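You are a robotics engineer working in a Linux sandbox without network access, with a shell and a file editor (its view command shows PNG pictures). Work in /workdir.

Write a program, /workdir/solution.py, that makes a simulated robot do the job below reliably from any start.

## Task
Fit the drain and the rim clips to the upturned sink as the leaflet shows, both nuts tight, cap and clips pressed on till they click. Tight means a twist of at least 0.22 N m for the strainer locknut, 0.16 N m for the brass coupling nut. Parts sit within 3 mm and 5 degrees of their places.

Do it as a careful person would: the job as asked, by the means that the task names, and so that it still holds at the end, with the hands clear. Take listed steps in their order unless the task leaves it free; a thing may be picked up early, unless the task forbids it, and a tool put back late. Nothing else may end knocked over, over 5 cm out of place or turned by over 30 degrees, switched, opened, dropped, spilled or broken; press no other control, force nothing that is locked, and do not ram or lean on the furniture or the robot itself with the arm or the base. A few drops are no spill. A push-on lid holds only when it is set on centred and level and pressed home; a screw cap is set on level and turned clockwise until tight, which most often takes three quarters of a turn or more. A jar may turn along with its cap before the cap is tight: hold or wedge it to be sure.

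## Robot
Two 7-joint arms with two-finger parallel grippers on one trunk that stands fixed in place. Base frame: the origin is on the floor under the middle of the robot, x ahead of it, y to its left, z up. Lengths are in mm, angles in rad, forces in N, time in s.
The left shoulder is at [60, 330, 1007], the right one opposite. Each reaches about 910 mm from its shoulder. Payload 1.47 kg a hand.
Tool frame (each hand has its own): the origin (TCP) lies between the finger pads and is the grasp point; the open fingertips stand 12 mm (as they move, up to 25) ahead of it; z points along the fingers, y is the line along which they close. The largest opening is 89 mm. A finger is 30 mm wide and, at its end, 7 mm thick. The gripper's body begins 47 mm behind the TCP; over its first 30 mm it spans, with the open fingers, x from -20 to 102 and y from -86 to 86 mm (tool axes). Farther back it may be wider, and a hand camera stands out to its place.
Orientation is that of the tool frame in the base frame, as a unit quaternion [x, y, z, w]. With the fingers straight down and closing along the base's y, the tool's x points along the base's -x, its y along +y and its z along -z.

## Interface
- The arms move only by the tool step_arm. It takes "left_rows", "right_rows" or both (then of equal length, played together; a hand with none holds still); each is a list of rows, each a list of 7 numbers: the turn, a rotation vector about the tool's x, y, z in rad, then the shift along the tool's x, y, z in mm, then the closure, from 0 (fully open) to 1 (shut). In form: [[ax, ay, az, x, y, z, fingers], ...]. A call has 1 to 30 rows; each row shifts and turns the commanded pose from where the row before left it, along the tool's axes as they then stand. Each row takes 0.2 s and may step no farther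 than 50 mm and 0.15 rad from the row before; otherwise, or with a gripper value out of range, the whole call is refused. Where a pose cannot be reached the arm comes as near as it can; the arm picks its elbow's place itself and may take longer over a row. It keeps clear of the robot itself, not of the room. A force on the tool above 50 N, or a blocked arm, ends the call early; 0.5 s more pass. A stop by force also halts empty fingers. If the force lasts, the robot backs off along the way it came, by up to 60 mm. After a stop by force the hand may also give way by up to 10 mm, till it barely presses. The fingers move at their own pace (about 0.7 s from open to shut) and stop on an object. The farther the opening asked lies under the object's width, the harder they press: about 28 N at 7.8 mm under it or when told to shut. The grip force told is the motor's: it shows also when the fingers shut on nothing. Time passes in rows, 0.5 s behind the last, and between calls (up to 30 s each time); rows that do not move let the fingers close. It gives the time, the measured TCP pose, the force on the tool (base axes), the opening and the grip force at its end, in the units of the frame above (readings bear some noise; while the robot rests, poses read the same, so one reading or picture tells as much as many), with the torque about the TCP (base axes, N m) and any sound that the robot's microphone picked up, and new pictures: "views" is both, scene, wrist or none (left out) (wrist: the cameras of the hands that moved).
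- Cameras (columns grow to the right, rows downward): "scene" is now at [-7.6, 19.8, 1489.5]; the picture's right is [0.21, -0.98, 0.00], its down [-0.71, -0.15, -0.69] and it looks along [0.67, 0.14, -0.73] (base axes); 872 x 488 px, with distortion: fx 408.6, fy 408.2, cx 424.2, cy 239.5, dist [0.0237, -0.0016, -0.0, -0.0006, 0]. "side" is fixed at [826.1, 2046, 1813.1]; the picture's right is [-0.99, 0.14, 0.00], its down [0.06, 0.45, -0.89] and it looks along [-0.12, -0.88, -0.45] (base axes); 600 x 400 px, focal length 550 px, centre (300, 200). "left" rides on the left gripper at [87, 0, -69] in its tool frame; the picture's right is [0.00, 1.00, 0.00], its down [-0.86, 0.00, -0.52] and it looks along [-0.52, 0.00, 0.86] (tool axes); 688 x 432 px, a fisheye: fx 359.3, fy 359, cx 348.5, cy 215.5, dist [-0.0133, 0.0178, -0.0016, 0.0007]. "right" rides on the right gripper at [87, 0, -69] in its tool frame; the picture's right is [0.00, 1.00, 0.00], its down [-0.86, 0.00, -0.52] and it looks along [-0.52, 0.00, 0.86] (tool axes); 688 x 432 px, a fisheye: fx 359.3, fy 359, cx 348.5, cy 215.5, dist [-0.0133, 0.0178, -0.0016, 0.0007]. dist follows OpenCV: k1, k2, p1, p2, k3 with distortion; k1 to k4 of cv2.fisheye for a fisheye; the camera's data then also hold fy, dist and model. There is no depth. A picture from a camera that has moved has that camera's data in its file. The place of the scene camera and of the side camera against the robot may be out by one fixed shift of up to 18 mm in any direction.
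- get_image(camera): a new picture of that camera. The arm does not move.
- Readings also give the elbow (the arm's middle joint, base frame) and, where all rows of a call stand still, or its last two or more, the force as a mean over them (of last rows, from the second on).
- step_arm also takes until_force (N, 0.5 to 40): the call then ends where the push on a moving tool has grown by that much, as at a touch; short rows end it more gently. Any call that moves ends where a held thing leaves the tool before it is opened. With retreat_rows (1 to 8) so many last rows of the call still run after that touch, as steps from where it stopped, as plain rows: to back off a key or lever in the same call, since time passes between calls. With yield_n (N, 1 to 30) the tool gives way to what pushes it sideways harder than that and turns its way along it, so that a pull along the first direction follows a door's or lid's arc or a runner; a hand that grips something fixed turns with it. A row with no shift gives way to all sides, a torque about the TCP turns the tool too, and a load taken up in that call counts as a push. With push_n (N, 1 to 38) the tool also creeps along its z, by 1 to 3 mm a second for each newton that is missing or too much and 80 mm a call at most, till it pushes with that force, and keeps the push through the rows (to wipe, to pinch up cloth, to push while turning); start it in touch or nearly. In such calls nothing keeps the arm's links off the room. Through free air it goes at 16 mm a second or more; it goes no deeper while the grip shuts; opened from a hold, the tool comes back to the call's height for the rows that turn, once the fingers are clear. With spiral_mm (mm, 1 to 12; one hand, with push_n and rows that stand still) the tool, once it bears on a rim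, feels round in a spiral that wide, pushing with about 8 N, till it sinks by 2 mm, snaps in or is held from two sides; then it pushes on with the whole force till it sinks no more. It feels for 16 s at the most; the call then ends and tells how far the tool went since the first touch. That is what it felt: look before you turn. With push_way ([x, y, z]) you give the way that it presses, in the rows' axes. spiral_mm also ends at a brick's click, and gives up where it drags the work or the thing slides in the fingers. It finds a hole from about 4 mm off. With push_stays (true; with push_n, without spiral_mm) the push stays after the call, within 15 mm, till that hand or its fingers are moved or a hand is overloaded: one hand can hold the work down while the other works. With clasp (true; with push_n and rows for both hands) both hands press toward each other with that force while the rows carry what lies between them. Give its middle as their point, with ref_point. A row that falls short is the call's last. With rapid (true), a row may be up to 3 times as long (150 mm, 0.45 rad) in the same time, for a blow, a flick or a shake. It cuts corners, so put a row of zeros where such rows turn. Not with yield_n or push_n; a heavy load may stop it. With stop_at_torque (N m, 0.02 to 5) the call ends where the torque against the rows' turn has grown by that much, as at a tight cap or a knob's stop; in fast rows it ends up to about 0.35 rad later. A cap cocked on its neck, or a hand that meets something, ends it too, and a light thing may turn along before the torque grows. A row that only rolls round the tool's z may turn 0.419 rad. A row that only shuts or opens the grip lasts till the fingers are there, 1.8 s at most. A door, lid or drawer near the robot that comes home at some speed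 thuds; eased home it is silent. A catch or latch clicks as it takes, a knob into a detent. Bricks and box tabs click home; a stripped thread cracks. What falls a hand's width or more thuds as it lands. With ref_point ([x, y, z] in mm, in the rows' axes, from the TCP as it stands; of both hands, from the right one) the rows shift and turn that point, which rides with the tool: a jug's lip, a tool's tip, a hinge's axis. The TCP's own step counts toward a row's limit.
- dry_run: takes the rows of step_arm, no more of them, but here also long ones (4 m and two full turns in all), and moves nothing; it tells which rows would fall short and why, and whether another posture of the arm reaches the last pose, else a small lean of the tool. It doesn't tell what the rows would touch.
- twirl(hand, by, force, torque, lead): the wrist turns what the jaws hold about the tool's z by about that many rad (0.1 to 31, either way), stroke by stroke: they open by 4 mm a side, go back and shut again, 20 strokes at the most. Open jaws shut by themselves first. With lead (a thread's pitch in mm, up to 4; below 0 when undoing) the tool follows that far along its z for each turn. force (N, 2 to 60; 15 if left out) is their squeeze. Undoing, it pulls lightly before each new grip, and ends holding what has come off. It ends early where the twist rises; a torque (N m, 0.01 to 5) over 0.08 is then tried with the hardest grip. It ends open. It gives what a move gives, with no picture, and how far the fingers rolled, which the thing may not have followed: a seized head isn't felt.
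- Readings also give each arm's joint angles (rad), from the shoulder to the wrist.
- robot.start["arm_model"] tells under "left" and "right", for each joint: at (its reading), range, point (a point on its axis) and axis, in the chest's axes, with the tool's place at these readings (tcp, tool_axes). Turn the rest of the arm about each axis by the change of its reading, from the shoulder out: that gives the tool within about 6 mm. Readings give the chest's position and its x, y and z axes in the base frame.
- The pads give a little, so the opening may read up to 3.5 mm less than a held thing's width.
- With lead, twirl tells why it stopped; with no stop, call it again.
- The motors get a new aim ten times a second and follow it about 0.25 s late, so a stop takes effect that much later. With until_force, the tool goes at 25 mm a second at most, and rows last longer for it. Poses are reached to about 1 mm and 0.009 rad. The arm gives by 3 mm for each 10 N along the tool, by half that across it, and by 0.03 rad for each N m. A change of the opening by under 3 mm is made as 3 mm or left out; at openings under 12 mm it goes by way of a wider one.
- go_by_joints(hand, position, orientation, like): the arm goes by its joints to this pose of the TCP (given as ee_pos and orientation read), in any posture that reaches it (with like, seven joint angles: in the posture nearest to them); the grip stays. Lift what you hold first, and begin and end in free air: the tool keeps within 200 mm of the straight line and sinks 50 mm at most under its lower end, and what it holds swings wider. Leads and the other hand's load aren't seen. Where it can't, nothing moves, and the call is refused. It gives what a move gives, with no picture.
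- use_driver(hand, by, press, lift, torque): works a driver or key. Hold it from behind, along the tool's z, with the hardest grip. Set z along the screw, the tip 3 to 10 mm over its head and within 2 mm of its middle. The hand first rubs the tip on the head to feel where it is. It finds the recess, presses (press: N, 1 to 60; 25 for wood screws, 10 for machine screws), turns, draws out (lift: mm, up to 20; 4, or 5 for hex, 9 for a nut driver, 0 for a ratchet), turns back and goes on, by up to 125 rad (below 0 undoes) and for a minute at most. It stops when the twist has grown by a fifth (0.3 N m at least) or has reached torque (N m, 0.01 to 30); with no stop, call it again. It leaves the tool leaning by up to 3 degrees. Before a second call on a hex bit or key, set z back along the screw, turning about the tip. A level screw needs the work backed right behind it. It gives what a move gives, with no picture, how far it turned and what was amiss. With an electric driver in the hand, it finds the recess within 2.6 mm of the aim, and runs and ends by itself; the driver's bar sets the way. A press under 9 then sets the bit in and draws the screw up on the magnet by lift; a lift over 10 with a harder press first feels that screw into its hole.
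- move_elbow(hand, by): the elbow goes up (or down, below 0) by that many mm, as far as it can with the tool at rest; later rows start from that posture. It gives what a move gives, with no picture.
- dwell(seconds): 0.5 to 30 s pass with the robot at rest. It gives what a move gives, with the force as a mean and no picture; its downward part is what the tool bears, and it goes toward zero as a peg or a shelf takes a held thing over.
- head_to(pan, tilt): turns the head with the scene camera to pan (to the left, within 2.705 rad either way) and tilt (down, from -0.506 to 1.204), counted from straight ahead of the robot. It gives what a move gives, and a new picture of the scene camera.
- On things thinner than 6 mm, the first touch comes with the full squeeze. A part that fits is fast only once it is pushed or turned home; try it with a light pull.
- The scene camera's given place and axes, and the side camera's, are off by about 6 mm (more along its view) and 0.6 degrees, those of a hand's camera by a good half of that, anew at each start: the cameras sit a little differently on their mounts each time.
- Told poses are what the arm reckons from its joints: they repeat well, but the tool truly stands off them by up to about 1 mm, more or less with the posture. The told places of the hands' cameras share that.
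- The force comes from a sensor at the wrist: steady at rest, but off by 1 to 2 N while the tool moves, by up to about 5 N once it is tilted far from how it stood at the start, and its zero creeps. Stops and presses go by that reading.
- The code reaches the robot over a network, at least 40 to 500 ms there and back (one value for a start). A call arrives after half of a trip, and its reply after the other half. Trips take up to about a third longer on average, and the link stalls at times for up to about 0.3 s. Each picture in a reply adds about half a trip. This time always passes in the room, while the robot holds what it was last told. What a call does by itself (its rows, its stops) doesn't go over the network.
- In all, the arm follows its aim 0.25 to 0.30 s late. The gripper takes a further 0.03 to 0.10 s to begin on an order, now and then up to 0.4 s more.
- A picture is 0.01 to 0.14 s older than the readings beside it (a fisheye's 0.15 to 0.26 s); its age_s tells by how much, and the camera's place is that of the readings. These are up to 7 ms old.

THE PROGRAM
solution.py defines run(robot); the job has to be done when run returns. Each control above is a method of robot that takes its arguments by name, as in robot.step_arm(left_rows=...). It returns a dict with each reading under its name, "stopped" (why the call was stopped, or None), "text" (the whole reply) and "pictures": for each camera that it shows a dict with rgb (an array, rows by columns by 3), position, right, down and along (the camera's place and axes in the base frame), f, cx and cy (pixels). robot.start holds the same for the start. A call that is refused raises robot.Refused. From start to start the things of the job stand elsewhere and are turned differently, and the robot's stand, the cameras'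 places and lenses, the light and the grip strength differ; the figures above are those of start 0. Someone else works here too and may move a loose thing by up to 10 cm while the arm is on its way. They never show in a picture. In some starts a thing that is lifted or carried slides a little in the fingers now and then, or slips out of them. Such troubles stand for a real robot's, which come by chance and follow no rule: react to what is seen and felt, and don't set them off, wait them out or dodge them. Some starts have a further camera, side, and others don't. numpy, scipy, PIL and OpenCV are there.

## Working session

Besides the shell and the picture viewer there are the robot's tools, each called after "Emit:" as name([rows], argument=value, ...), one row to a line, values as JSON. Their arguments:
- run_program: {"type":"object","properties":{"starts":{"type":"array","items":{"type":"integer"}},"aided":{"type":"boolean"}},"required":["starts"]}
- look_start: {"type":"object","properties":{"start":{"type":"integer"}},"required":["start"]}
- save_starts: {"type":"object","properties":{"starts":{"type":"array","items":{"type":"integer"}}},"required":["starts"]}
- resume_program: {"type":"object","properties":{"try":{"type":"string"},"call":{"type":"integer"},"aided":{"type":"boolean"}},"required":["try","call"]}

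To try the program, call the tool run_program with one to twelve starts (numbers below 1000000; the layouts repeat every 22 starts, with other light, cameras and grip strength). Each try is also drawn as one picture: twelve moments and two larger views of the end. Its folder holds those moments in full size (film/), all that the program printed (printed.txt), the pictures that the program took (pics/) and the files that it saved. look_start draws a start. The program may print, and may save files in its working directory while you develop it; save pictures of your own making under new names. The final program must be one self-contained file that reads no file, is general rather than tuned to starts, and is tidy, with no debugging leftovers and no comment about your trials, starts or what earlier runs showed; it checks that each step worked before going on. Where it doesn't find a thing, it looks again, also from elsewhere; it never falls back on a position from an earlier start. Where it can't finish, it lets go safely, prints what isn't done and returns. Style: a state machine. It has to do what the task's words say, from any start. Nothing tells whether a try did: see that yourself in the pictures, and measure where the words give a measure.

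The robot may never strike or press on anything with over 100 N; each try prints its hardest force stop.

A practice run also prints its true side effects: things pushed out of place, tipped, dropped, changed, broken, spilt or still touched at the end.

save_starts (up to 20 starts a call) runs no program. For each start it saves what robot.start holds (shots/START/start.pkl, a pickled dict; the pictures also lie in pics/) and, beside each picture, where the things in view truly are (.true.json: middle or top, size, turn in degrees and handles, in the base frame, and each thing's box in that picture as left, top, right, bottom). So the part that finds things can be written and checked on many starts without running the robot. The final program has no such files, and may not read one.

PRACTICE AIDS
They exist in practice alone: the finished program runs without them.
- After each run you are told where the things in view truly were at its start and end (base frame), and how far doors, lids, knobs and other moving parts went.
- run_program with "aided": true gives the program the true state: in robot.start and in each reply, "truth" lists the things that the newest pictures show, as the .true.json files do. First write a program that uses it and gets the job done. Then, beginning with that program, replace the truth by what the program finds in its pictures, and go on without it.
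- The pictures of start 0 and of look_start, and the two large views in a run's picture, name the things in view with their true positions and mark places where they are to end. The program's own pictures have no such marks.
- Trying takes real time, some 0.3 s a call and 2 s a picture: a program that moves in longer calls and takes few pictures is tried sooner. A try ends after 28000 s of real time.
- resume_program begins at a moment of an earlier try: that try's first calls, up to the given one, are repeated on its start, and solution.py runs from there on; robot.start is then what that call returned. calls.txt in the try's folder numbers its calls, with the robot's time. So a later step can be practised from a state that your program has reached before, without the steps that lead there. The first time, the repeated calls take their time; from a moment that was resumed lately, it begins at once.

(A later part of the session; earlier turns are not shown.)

```bash
cd /workdir; cat src/s4.py
```

```text
# ---------------------------------------------------------------- the arms

class Trouble(Exception):
    """A step did not go as planned."""


class Dropped(Trouble):
    """The held part has left the fingers."""


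class Arm:
    """One arm: where it was told to be (aim), where it is (at), and what it holds."""

    def __init__(self, robot, hand):
        self.robot, self.hand = robot, hand
        self.side = 1 if hand == "left" else -1
        self.shoulder = np.add(robot.start["chest position"], [60, 330 * self.side, 0])
        self.closure, self.mount, self.clicks, self.parked = 0.0, None, 0, False
        self.held = None    # the part in the fingers, with its pose in the tool frame
        self.width = 0.0    # and its width between the pads
        self.read(robot.start, restart=True)

    def read(self, reply, restart=False):
        def reading(name):
            return np.array(reply[f"{self.hand}_{name}"], float)
        self.reply, self.stopped = reply, reply.get("stopped")
        self.at = pose(reading("ee_pos"), Rotation.from_quat(reading("orientation")).as_matrix())
        self.force, self.joints = reading("contact_force"), reading("joint angles")
        self.gap = float(reading("finger_gap"))
        self.clicks += any(sound in row for row in reply["text"].splitlines()
                           if row.startswith("heard") for sound in ("snap", "click"))
        if restart or self.stopped or "commanded pose is now" in reply["text"]:
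            self.aim = self.at
        if self.held and (self.gap < self.width - 5 or "left the tool" in (self.stopped or "")):
            self.held = None
            raise Dropped("it slipped out of the fingers")

    def follow(self, path, about=(0, 0, 0), **options):
        """Steps through tool poses, one a row. Tells whether it got to the end."""
        self.parked = False
        for first in range(0, len(path), 30):
            rows = []
            for goal in path[first:first + 30]:
                step = inverse(self.aim) @ goal
                rows.append([*turn_of(step).tolist(), *(apply(step, about) - about).tolist(), self.closure])
                self.aim = goal
            if any(about):
                options["ref_point"] = [float(value) for value in about]
            self.read(self.robot.step_arm(**{self.hand + "_rows": rows}, **options))
            if self.stopped:
                return False
        return True

    def move(self, goal, pace=20, **options):
        """Goes straight to a pose, by pace mm a row."""
        way, spin = goal[:3, 3] - self.aim[:3, 3], turn_of(goal @ inverse(self.aim))
        count = int(max(length(way) / pace, length(spin) / 0.13)) + 1
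        return self.follow([pose(self.aim[:3, 3] + way * share, turn(spin * share) @ self.aim[:3, :3])
                            for share in np.arange(1, count + 1) / count], **options)

    def shift(self, way, pace=20, **options):
        return self.move(shifted(self.aim, way), pace, **options)

    def bring(self, point, place):
        """Corrects the aim until a point of the tool frame stands at a place."""
        for _ in range(2):
            miss = place - apply(self.at, point)
            if length(miss) > 8:
                raise Trouble("the arm fell short")
            if length(miss[:2]) < 0.35 and abs(miss[2]) < 0.8:
                break
            self.shift(miss)

    def wait(self, rows=1, **options):
        return self.follow([self.aim] * rows, **options)

    def open_to(self, gap):
        self.closure = float(np.clip(1 - gap / WIDEST, 0, 1))

    def let_go(self, gap):
        self.held = None
        self.open_to(gap)
        self.wait()

    def look(self):
        self.wait(views="wrist")
        picture = self.reply["pictures"][self.hand]
        if self.mount is None:
            self.mount = find_mount(View(picture, self.at, self.gap, np.zeros(6)))
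        return View(picture, self.at, self.gap, self.mount)

    def press(self, force, depth, clicks=None):
        """Pushes straight down, steering against the arm's sideways give.

        Ends at the force, at the depth, or at a click. Returns the way that the aim took.
        """
        start, idle, first = self.at, self.force, self.aim[:3, 3]
        for _ in range(9):
            push = self.force - idle
            if push[2] > force - 1.5 or start[2, 3] - self.at[2, 3] > depth or self.clicks != clicks:
                break
            steer = 0.8 * (start - self.at)[:2, 3] + 0.3 * push[:2]
            way = np.append(np.clip(steer, -3, 3), -np.clip(force - push[2], 2, 4.5))
            level = turn(0.7 * turn_of(start @ inverse(self.at)))
            if not self.move(pose(self.aim[:3, 3] + way, level @ self.aim[:3, :3])):
                break
            went = self.aim[:3, 3] - first
        else:
            went = self.aim[:3, 3] - first
        return went

    def push(self, force, way):
        """Lets the tool creep along a way until it pushes with a force."""
        self.wait(8, push_n=force, push_way=(unit(way) @ self.aim[:3, :3]).tolist())
        self.aim = self.at

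    def wrist(self, tool):
        return tool[:3, 3] - 247 * tool[:3, 2] - self.shoulder

    def slack(self, tool):
        """How much farther out the arm could reach."""
        wrist = self.wrist(tool)
        along = wrist @ tool[:3, 2]
        return 648.9 - np.hypot(np.sqrt(wrist @ wrist - along ** 2) - 76, along)

    def bearing(self, place):
        return np.arctan2(*(place - self.shoulder)[1::-1])

    def twist(self, tool):
        """The tool's heading, counted from the one that leaves the wrist untwisted."""
        return wrap(tool_angles(tool)[0] - self.bearing(tool[:3, 3]))

    def is_wound_up(self):
        return abs(self.joints[2]) > 1.3 or abs(self.joints[4]) > 2.0

    def swing_to(self, goal):
        """Goes to a pose in free air by the joints, ending in an easy posture."""
        like = [-self.side * float(self.bearing(goal[:3, 3])), 0.3, 0, 1.6, 0, 0.7, 0]
        try:
            self.read(self.robot.go_by_joints(
                hand=self.hand, position=goal[:3, 3].tolist(), like=like,
                orientation=Rotation.from_matrix(goal[:3, :3]).as_quat().tolist()))
            self.aim = goal
        except self.robot.Refused:
            self.move(goal, 40)


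def outlook(target, heading, tilt, distance):
    """The tool pose that shows a target just clear of the fingertips."""
    axes = tool_axes(heading, tilt)
    sight = axes @ [-np.sin(24 * DEG), 0, np.cos(24 * DEG)]
    return pose(target - distance * sight - axes @ CAMERA_PLACE, axes)


# ---------------------------------------------------------------- planning

class Relief:
    """Height maps of what the gripper has to keep off, all of which stands on the bench."""
    CORNER = np.array([-330, -800])
    CELLS = (700, 1600)

    def __init__(self, scene, without=None):
        self.back = inverse(scene.board)
        fixed, loose = np.full((2, *self.CELLS), BOARD_TOP - BOARD_THICK, np.float32)
        for shape, at in [(BENCH, scene.board), (LEAFLET, scene.board)] + scene.assembly():
            for solid in shape.solids:
                self.draw(fixed, apply(at, solid.skin(9)))
        for part in scene.loose:
            if part is not without:
                self.draw(loose, apply(part.at, part.kind.skin))
        self.close = np.maximum(self.widened(fixed, 1), self.widened(loose, 3))
        if without:
            self.draw(loose, apply(without.at, without.kind.skin))
        self.wide = self.widened(np.maximum(fixed, loose), 10) + 4

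    def cells(self, points):
        cells = np.round(apply(self.back, points)[:, :2] - self.CORNER).astype(np.int32)
        return np.clip(cells, 0, np.subtract(self.CELLS, 1)).astype(np.int32)

    def draw(self, heights, points):
        mask = np.zeros(self.CELLS, np.uint8)
        cv2.fillConvexPoly(mask, cv2.convexHull(self.cells(points)[:, ::-1].copy()), 1)
        np.maximum(heights, points[:, 2].max(), out=heights, where=mask > 0)

    @staticmethod
    def widened(heights, by):
        return cv2.dilate(heights, cv2.getStructuringElement(cv2.MORPH_ELLIPSE, (2 * by + 1,) * 2))

    def sunk(self, heights, points):
        return float((heights[tuple(self.cells(points).T)] - points[:, 2]).max())

    def lift(self, tool, *gaps):
        """How far the gripper, at these openings, has to be raised to touch nothing."""
        return max(self.sunk(heights, apply(tool, points)) for gap in gaps
                   for heights, points in zip((self.close, self.wide), gripper_points(round(gap))))

    def route(self, arm, goal):
        """Tool poses that lead from the arm's aim, over everything, to a goal."""
        points = [*gripper_points(round(arm.gap)), *gripper_points(round(WIDEST * (1 - arm.closure)))]
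        points = np.concatenate(points + ([apply(arm.held.at, arm.held.kind.skin)] if arm.held else []))
        ends = np.array([[*at[:3, 3], arm.bearing(at[:3, 3]) + arm.twist(at), *tool_angles(at)[1:]]
                         for at in (arm.aim, goal)])
        scale = np.array([1, 1, 1, 200, 200, 200]) / (26 if arm.held else 40)
        stations = np.linspace(*ends, int(length((ends[1] - ends[0]) * scale) * 4) + 3)

        def tool(station):
            return pose(station[:3], tool_axes(*station[3:]))
        for _ in range(2):
            safe = np.array([s[2] + self.sunk(self.wide, apply(tool(s), points)) + 6 for s in stations])
            safe = maximum_filter1d(safe, 5)
            safe = np.minimum(np.maximum.accumulate(safe), np.maximum.accumulate(safe[::-1])[::-1])
            stations[:, 2] = np.maximum(stations[:, 2], safe)
            for station in stations:
                station[:3] += unit(arm.wrist(tool(station)) * [1, 1, 0]) * min(arm.slack(tool(station)) - 3, 0)
        stations = np.vstack([ends[0], stations, ends[1]])
        steps = np.diff(stations, axis=0) * scale * [1, 1, 1.4, 1, 1, 1]
        rows = np.maximum(np.linalg.norm(steps[:, :3], axis=1),
                          np.abs(np.diff(stations[:, 3:], axis=0)).sum(1) / 0.14)
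        rows = np.append(0, np.cumsum(rows + 1e-6))
        marks = np.linspace(0, rows[-1], int(rows[-1]) + 2)[1:]
        return [tool(s) for s in np.transpose([np.interp(marks, rows, column) for column in stations.T])]


@dataclass
class Grip:
    """A way to hold a part: the tool's pose in the part's frame."""
    tool: np.ndarray
    width: float
    cost: float = 0.0
    spare: float = 0.0    # how much higher it may be taken where the ground is in the way


def grip(spin, tilt, back, height, width, aside=0.0, **options):
    place = turn(spin * DEG * Z) @ [-back, aside, height]
    return Grip(pose(place, tool_axes(spin * DEG, tilt * DEG)), width, **options)


def fitting_grips(kind):
    """The grips in which a part can be put in its place."""
    if kind is CLIP:
        return [grip(spin, 60, 23.1, 29, 28, spare=2) for spin in (90, 270)]
    ways = {
        GASKET: [dict(tilt=0, back=0, height=25.6, width=8.5, aside=s * 25.7, spare=1.5) for s in (1, -1)],
        FIBRE: [dict(tilt=0, back=0, height=tip_of(60) - 2.5, width=60, spare=3.2)],
        LOCKNUT: [dict(tilt=0, back=0, height=tip_of(59) + 2, width=59, spare=5)],
        WASHER: [dict(tilt=0, back=0, height=tip_of(33) + 4.5, width=33, spare=3)],
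        TAILPIECE: [dict(tilt=60, back=11.3, height=59.5, width=38, spare=6),
                    dict(tilt=45, back=9, height=66, width=38, spare=6, cost=2)],
        BRASS_NUT: [dict(tilt=60, back=9, height=25.5, width=54.5, spare=3)],
        CAP: [dict(tilt=60, back=10, height=26, width=44.6, spare=3),
              dict(tilt=45, back=3, height=28.6, width=44.6, spare=3, cost=2)]}
    return [grip(spin, **way) for way in ways[kind] for spin in range(0, 360, 15)]


def carrying_grips(kind):
    """All grips that will do to move a part or to turn it over."""
    height, widths = (13, {0: 28 / 2, 90: 28}) if kind is CLIP else (kind.height / 2, {})
    grips = []
    for spin, tilt in product(range(0, 360, 15 if kind.is_round else 90), range(-180, 180, 15)):
        width = widths.get(spin % 180, 2 * kind.radius)
        back = tip_of(width) - 10
        grips.append(grip(spin, tilt, back * np.sin(tilt * DEG), height + back * np.cos(tilt * DEG),
                          width, spare=8))
    return grips


def strain(arm, tool):
    """How awkward a tool pose is for an arm: infinite if it is out of reach."""
    slack, twist = min(arm.slack(tool), arm.slack(shifted(tool, 30 * Z)) + 5), abs(arm.twist(tool))
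    if slack < 5 or twist > 165 * DEG:
        return np.inf
    return (twist / 1.5) ** 2 + (max(25 - slack, 0) / 12) ** 2


def approach_to(tool):
    """From where the fingers close in on a pose, with the place in the camera's sight."""
    return shifted(tool, 30 * Z - 30 * tool[:3, 2])


@dataclass
class Hold:
    """A grip on a part at some pose, as the room allows it."""
    grip: Grip
    opening: float
    cost: float


def hold(arm, relief, grip, at, exact=False):
    """How a grip can be had on a part at a pose, or None. Unless exact, it may be taken higher."""
    tool, best = at @ grip.tool, None
    _, tilt, lean = tool_angles(tool)
    if abs(lean) > 35 * DEG or not -50 * DEG < tilt < 80 * DEG:
        return None
    cost = grip.cost + strain(arm, tool) + 3 * abs(lean)
    for play in (16, 10) if np.isfinite(cost) else ():
        opening = min(grip.width + (play if grip.width > 10 else 0.75 * play), WIDEST)
        rise = max(relief.lift(tool, opening, grip.width) + 0.2, 0)
        taken = shifted(tool, (0 if exact else rise) * Z)
        way = (approach_to(taken) - taken)[:3, 3]
        if rise <= (1.0 if exact else grip.spare) and all(
                relief.lift(shifted(taken, share * way), opening) < 0 for share in (0.2, 0.5, 1)):
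            tight = max(relief.lift(shifted(taken, side * 3 * tool[:3, 1]), opening) for side in (1, -1)) > 2
            found = Hold(Grip(inverse(at) @ taken, grip.width), opening,
                         cost + rise / 3 + (16 - play) / 6 + 1.5 * tight)
            best = found if best is None or found.cost < best.cost else best
    return best


def best_hold(arm, relief, grips, at):
    holds = [hold(arm, relief, grip, at) for grip in grips]
    return min(filter(None, holds), key=lambda found: found.cost, default=None)


def best_seat(arm, relief, kind, grip, place):
    """How a part in a grip is best turned to go onto its place (a pose), or None."""
    spins = range(0, 360, 15) if kind.is_round else (0, 180)
    best, least = None, np.inf
    for spin, lean in product(spins, (0, 3) if kind.is_round else (0, 3, 6, 9, 12)):
        seat = turned(place @ pose(axes=turn(spin * DEG * Z)), -lean * DEG * place[:3, 1], place[:3, 3])
        tool = shifted(seat, (kind.deep - kind.home) * Z) @ grip.tool
        cost = strain(arm, tool) + lean * (1.5 if kind.is_round else 0.4)
        if cost < least and (kind is GASKET or relief.lift(tool, grip.width) < 1.0):
            best, least = seat, cost
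    return best


def free_places(scene, relief, kind, near):
    """Clear, level places on the board, those near a place first."""
    places = apply(scene.board, [(x, y, 0) for x in range(-125, 60, 20) for y in range(-390, 391, 20)])
    rings = np.concatenate([circle(share * max(kind.radius, kind.height / 2), 0, 6)[:, :3] for share in (0.5, 1)])
    free = [p for p in places if relief.sunk(relief.wide, p + rings) < 4.5]
    free.sort(key=lambda place: length(place - near))
    return [p.middle for p in distinct([Part(kind, pose(p), -i) for i, p in enumerate(free)], 45)]


def plan_shift(scene, relief, part, carriers, fitter):
    """How to put a part where, and so, that the fitter can get a fitting grip on it.

    Returns the arm that does it, its hold and the part's new pose; or None.
    """
    kind, grips = part.kind, fitting_grips(part.kind)
    ease = apply(scene.board, [-70, 270 * fitter.side, 0])
    options = []
    for place, axes in product(free_places(scene, relief, kind, ease)[:10], ways_to_lie(kind)):
        at = scene.settled(kind, place, axes)
        then = best_hold(fitter, relief, grips, at)
        if then:
            options.append((then.cost + slant(at) * kind.is_round, at))
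    options.sort(key=lambda option: option[0])
    for arm in carriers:
        holds = [hold(arm, relief, grip, part.at) for grip in carrying_grips(kind)]
        best, least = None, np.inf
        for first in sorted(filter(None, holds), key=lambda found: found.cost)[:40]:
            for cost, at in options:
                if first.cost + cost >= least:
                    break
                for spin in range(0, 360, 30) if kind.is_round else (0,):
                    spun = at @ pose(axes=turn(spin * DEG * Z))
                    last = hold(arm, relief, first.grip, spun, exact=True)
                    if last and first.cost + cost + last.cost < least:
                        best, least = (arm, first, spun), first.cost + cost + last.cost
        if best:
            return best
    return None
```

```bash
cd /workdir; cat dev/lib.py; cat /tmp/t8.py; cat dev/layouts.py; python3 dev/layouts.py | head -80; ls shots | head -50
```

```text
import pickle,glob,time,sys
for n in sorted(glob.glob('/workdir/src/s[0-9].py')): exec(compile(open(n).read(),n,'exec'))
from PIL import Image
np.set_printoptions(precision=2, suppress=True, linewidth=200)
_m={}
def load(s,run='010'):
    D=pickle.load(open(f'/workdir/runs/{run}_start{s}/pics.pkl','rb')); M={}
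    for d in D:
        T=pose(d['p'],d['R'])
        if d['hand'] not in M: M[d['hand']]=find_mount(View(d['pic'],T,d['gap'],np.zeros(6)))
        d['mount']=M[d['hand']]; d['view']=View(d['pic'],T,d['gap'],M[d['hand']])
    return D
NAMES={'gasket':GASKET,'fiber':FIBRE,'locknut':LOCKNUT,'washer':WASHER,'chrome':TAILPIECE,'brass':BRASS_NUT,'cap':CAP,'clip':CLIP}
def kind_of(o):
    for k,v in NAMES.items():
        if k in o['name']: return v
def draw(view,items,at=None,half=60,k=3,others=(),text=''):
    c=view.project(np.asarray(at,float)); x0,y0=int(c[0]-half),int(c[1]-half)
    M=np.array([[k,0,-k*x0+(k-1)/2],[0,k,-k*y0+(k-1)/2]],float); n=int(2*half*k)
    im=cv2.warpAffine(view.picture['rgb'],M,(n,n),flags=cv2.INTER_CUBIC); im=(255*(im/255.)**0.8).astype(np.uint8)
    for (sh,T),col in zip(items,[(0,255,0),(255,0,255),(0,255,255),(255,255,0)]*9):
        P,_=view.outline(sh,T,list(others)+[i for i in items if i[1] is not T])
        for u in (view.project(P)-[x0,y0])*k+(k-1)/2: cv2.circle(im,tuple(np.round(u*16).astype(int)),14,col,-1,cv2.LINE_AA,4)
    im=im[::-1,::-1].copy(); cv2.putText(im,text,(3,12),0,0.42,(255,255,0),1); return im
def tile(ims,cols,out='/tmp/a.png'):
    h=max(i.shape[0] for i in ims); w=max(i.shape[1] for i in ims)
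    W=np.zeros((h*((len(ims)+cols-1)//cols),w*cols,3),np.uint8)
    for k,i in enumerate(ims): W[(k//cols)*h:(k//cols)*h+i.shape[0],(k%cols)*w:(k%cols)*w+i.shape[1]]=i
    Image.fromarray(W).save(out)
STARTS=(0,1,2,3,4,5,7,8,13,15,18,21)
def cy_of(D):
    return [o for o in D[0]['rep']['truth'] if 'bar sink' in o['name']][0]['centre'][1]
class FakeRobot:
    start=pickle.load(open('/workdir/shots/0/start.pkl','rb'))
def truth_scene(s):
    import json
    T={}
    for f in glob.glob(f'/workdir/shots/{s}/pics/*.true.json'):
        j=json.load(open(f)); j=j['things'] if isinstance(j,dict) else j
        for o in j: T[o['name'],tuple(o['centre'])]=o
    T=list(T.values()); cy=[o for o in T if 'bar sink' in o['name']][0]['centre'][1]
    S=Scene(pose([710,cy,752]))
    for o in T:
        k=kind_of(o)
        if not k: continue
        c=np.array(o['centre'],float); ax=np.eye(3)
        if k is CLIP:
            ax=turn(Z*o['yaw']*DEG)@turn(Y*np.pi/2)@turn(Z*np.pi/2) if o['tilt']>45 else np.eye(3)
            if o['tilt']>45 and c[2]<757: ax=turn(S.slope(k,c))@ax
        S.loose.append(Part(k,S.settled(k,c,ax)))
    return S
exec(open('/workdir/dev/lib.py').read())
A={h:Arm(FakeRobot,h) for h in('left','right')}
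ang=lambda T:'%d/%d/%d'%tuple(np.round(tool_angles(T)/DEG))
for s in eval(sys.argv[1]):
    S=truth_scene(s); out=[]; tabs=list(TABS); t0=time.time()
    for p in sorted(S.loose,key=lambda p:(DRAIN_PARTS+[CLIP]).index(p.kind)):
        k=p.kind; a=A[k.hand or ('left' if p.middle[1]>S.sink[1,3] else 'right')]; rel=Relief(S,p)
        h=best_hold(a,rel,fitting_grips(k),p.at); txt=k.name[:3]
        if k is CLIP: j=[i for i,t in enumerate(tabs) if t[1]*a.side>0][0]; home=pose(tabs.pop(j))
        else: home=pose(Z*k.home)
        if not h:
            t1=time.time(); r=plan_shift(S,rel,p,[a],a)
            if not r: out.append(txt+' NOPLAN'); continue
            txt+=' SHIFT(%s->%s %s %.0fs)'%(ang(p.at@r[1].grip.tool),ang(r[2]@r[1].grip.tool),np.round(r[2][:2,3]),time.time()-t1); p.at=r[2]; rel=Relief(S,p); h=best_hold(a,rel,fitting_grips(k),p.at)
        seat=best_seat(a,rel,k,h.grip,S.sink@home)
        if s==0 or k in(CLIP,) or h.cost>1 or seat is None: out.append(txt+' %s c%.1f o%d>%s'%(ang(p.at@h.grip.tool),h.cost,h.opening-h.grip.width,'NOSEAT' if seat is None else ang(seat@h.grip.tool)))
        S.loose.remove(p); S.fitted.append(Part(k,home))
    print(s,' | '.join(out),'t%.0f'%(time.time()-t0))
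import pickle,json,glob,numpy as np
for s in range(22):
    st=pickle.load(open(f'shots/{s}/start.pkl','rb'))
    T={}
    for f in glob.glob(f'shots/{s}/**/*.true.json',recursive=True):
        t=json.load(open(f)); t=t if isinstance(t,list) else t.get('things')
        for o in t: T[(o['name'],tuple(o['centre']))]=o
    cy=([k[1][1] for k in T if 'board' in k[0] or 'bar sink' in k[0]]+[k[1][1]-215 for k in T if 'gasket' in k[0] or 'locknut' in k[0]]+[k[1][1]-307 for k in T if 'fiber' in k[0] or 'washer' in k[0]]+[0])[0]
    r=f"{s} key{round(st['left_ee_pos'][0])},{round(st['left_ee_pos'][1])} cy{cy:.0f} "
    for k,o in sorted(T.items()):
        n=k[0]; c=k[1]
        if 'clip' in n: r+=f" c({c[0]:.0f},{c[1]-cy:.0f},{c[2]-752:.0f},y{o.get('yaw'):.0f},t{o.get('tilt')})"
        for a,b in(('cap','cap'),('brass','nut'),('chrome','tail')):
            if a in n and c[0]>700: r+=f" {b}({c[0]:.0f},{c[1]-cy:.0f})"
    print(r)
0 key367,375 cy130  tail(764,-208) c(570,432,7,y90,t73) c(705,-422,7,y-113,t90) c(765,-264,7,y110,t90) c(779,295,7,y-31,t90)
1 key379,378 cy130  c(669,410,7,y-41,t90) c(686,382,7,y148,t90) c(762,-246,7,y-154,t90) c(763,-349,7,y-35,t90)
2 key347,306 cy130  tail(770,-292) c(677,-408,7,y-16,t90) c(703,-308,7,y124,t90) c(750,296,7,y-44,t90) c(762,249,7,y12,t90)
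3 key385,257 cy80  cap(769,-194) c(555,424,7,y132,t90) c(737,394,7,y35,t90) c(756,-257,7,y154,t90) c(762,-369,7,y80,t90)
4 key367,282 cy130  nut(761,-290) c(594,440,2,y90,t91) c(638,407,7,y108,t90) c(662,-388,7,y-91,t90) c(781,-231,7,y-54,t90)
5 key419,491 cy180  tail(736,-218) c(627,-420,7,y-170,t90) c(630,408,7,y7,t90) c(745,325,7,y23,t90) c(753,-273,7,y128,t90)
6 key357,294 cy130  tail(746,-328) c(537,-252,0,y176,t74) c(605,424,7,y88,t90) c(737,316,7,y149,t90) c(756,-269,7,y50,t90)
7 key332,323 cy130  tail(761,-245) c(685,-307,21,y-90,t0) c(698,431,7,y101,t90) c(732,296,7,y-159,t90) c(751,-344,7,y168,t90)
8 key379,264 cy80  tail(738,-255) c(561,-417,7,y-4,t90) c(647,380,7,y-51,t90) c(704,371,7,y-147,t90) c(735,-180,7,y138,t90)
9 key293,656 cy80  tail(739,-256) c(633,-380,7,y-88,t90) c(685,-307,21,y-90,t0) c(757,173,7,y-43,t90) c(786,305,7,y-11,t90)
10 key387,253 cy80  nut(774,-240) c(531,391,0,y177,t74) c(591,403,7,y-17,t90) c(692,-394,7,y170,t90) c(714,-323,7,y-130,t90)
11 key328,213 cy80  tail(762,-275) cap(763,-194) c(654,-398,7,y-144,t90) c(678,388,7,y-22,t90) c(685,-307,21,y-90,t0) c(728,423,7,y137,t90)
12 key404,344 cy80  tail(752,-258) c(594,417,7,y15,t90) c(636,-443,1,y-90,t105) c(702,-290,7,y-162,t90) c(748,234,7,y-179,t90)
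13 key388,254 cy80  tail(762,-321) c(659,-393,7,y-5,t90) c(751,-217,7,y-47,t90) c(768,202,7,y-10,t90) c(768,276,7,y157,t90)
14 key385,258 cy130  nut(768,-208) c(707,-288,7,y-123,t90) c(742,-361,7,y18,t90) c(742,195,7,y42,t90) c(747,378,7,y106,t90)
15 key479,416 cy130  cap(746,-303) c(559,410,7,y-88,t90) c(628,-378,7,y114,t90) c(685,-307,21,y-90,t0) c(754,206,7,y-178,t90)
16 key358,294 cy130  tail(751,-197) c(636,-411,7,y-145,t90) c(647,365,7,y-172,t90) c(729,-253,7,y77,t90) c(780,173,7,y-87,t90)
17 key407,275 cy80  tail(733,-208) cap(782,-290) c(572,432,7,y75,t90) c(710,-267,7,y-112,t90) c(745,-387,7,y78,t90) c(745,298,7,y-165,t90)
18 key485,442 cy130  tail(719,-195) cap(782,-190) c(534,-341,0,y-173,t74) c(627,446,0,y90,t109) c(693,424,7,y129,t90) c(731,-286,7,y-41,t90)
19 key298,653 cy80  tail(755,-230) cap(764,-298) c(685,-307,21,y-90,t0) c(695,-393,7,y21,t90) c(757,411,7,y-12,t90) c(778,228,7,y3,t90)
20 key307,243 cy130  tail(752,-307) c(548,-446,0,y-90,t109) c(630,402,7,y-5,t90) c(735,428,7,y103,t90) c(752,-197,7,y127,t90)
21 key417,362 cy130  nut(781,-242) c(552,-384,7,y149,t90) c(705,-285,7,y-124,t90) c(714,360,7,y-28,t90) c(730,442,1,y90,t112)
0
1
10
11
12
13
14
15
16
17
18
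19
2
20
21
3
4
5
6
7
8
9
```

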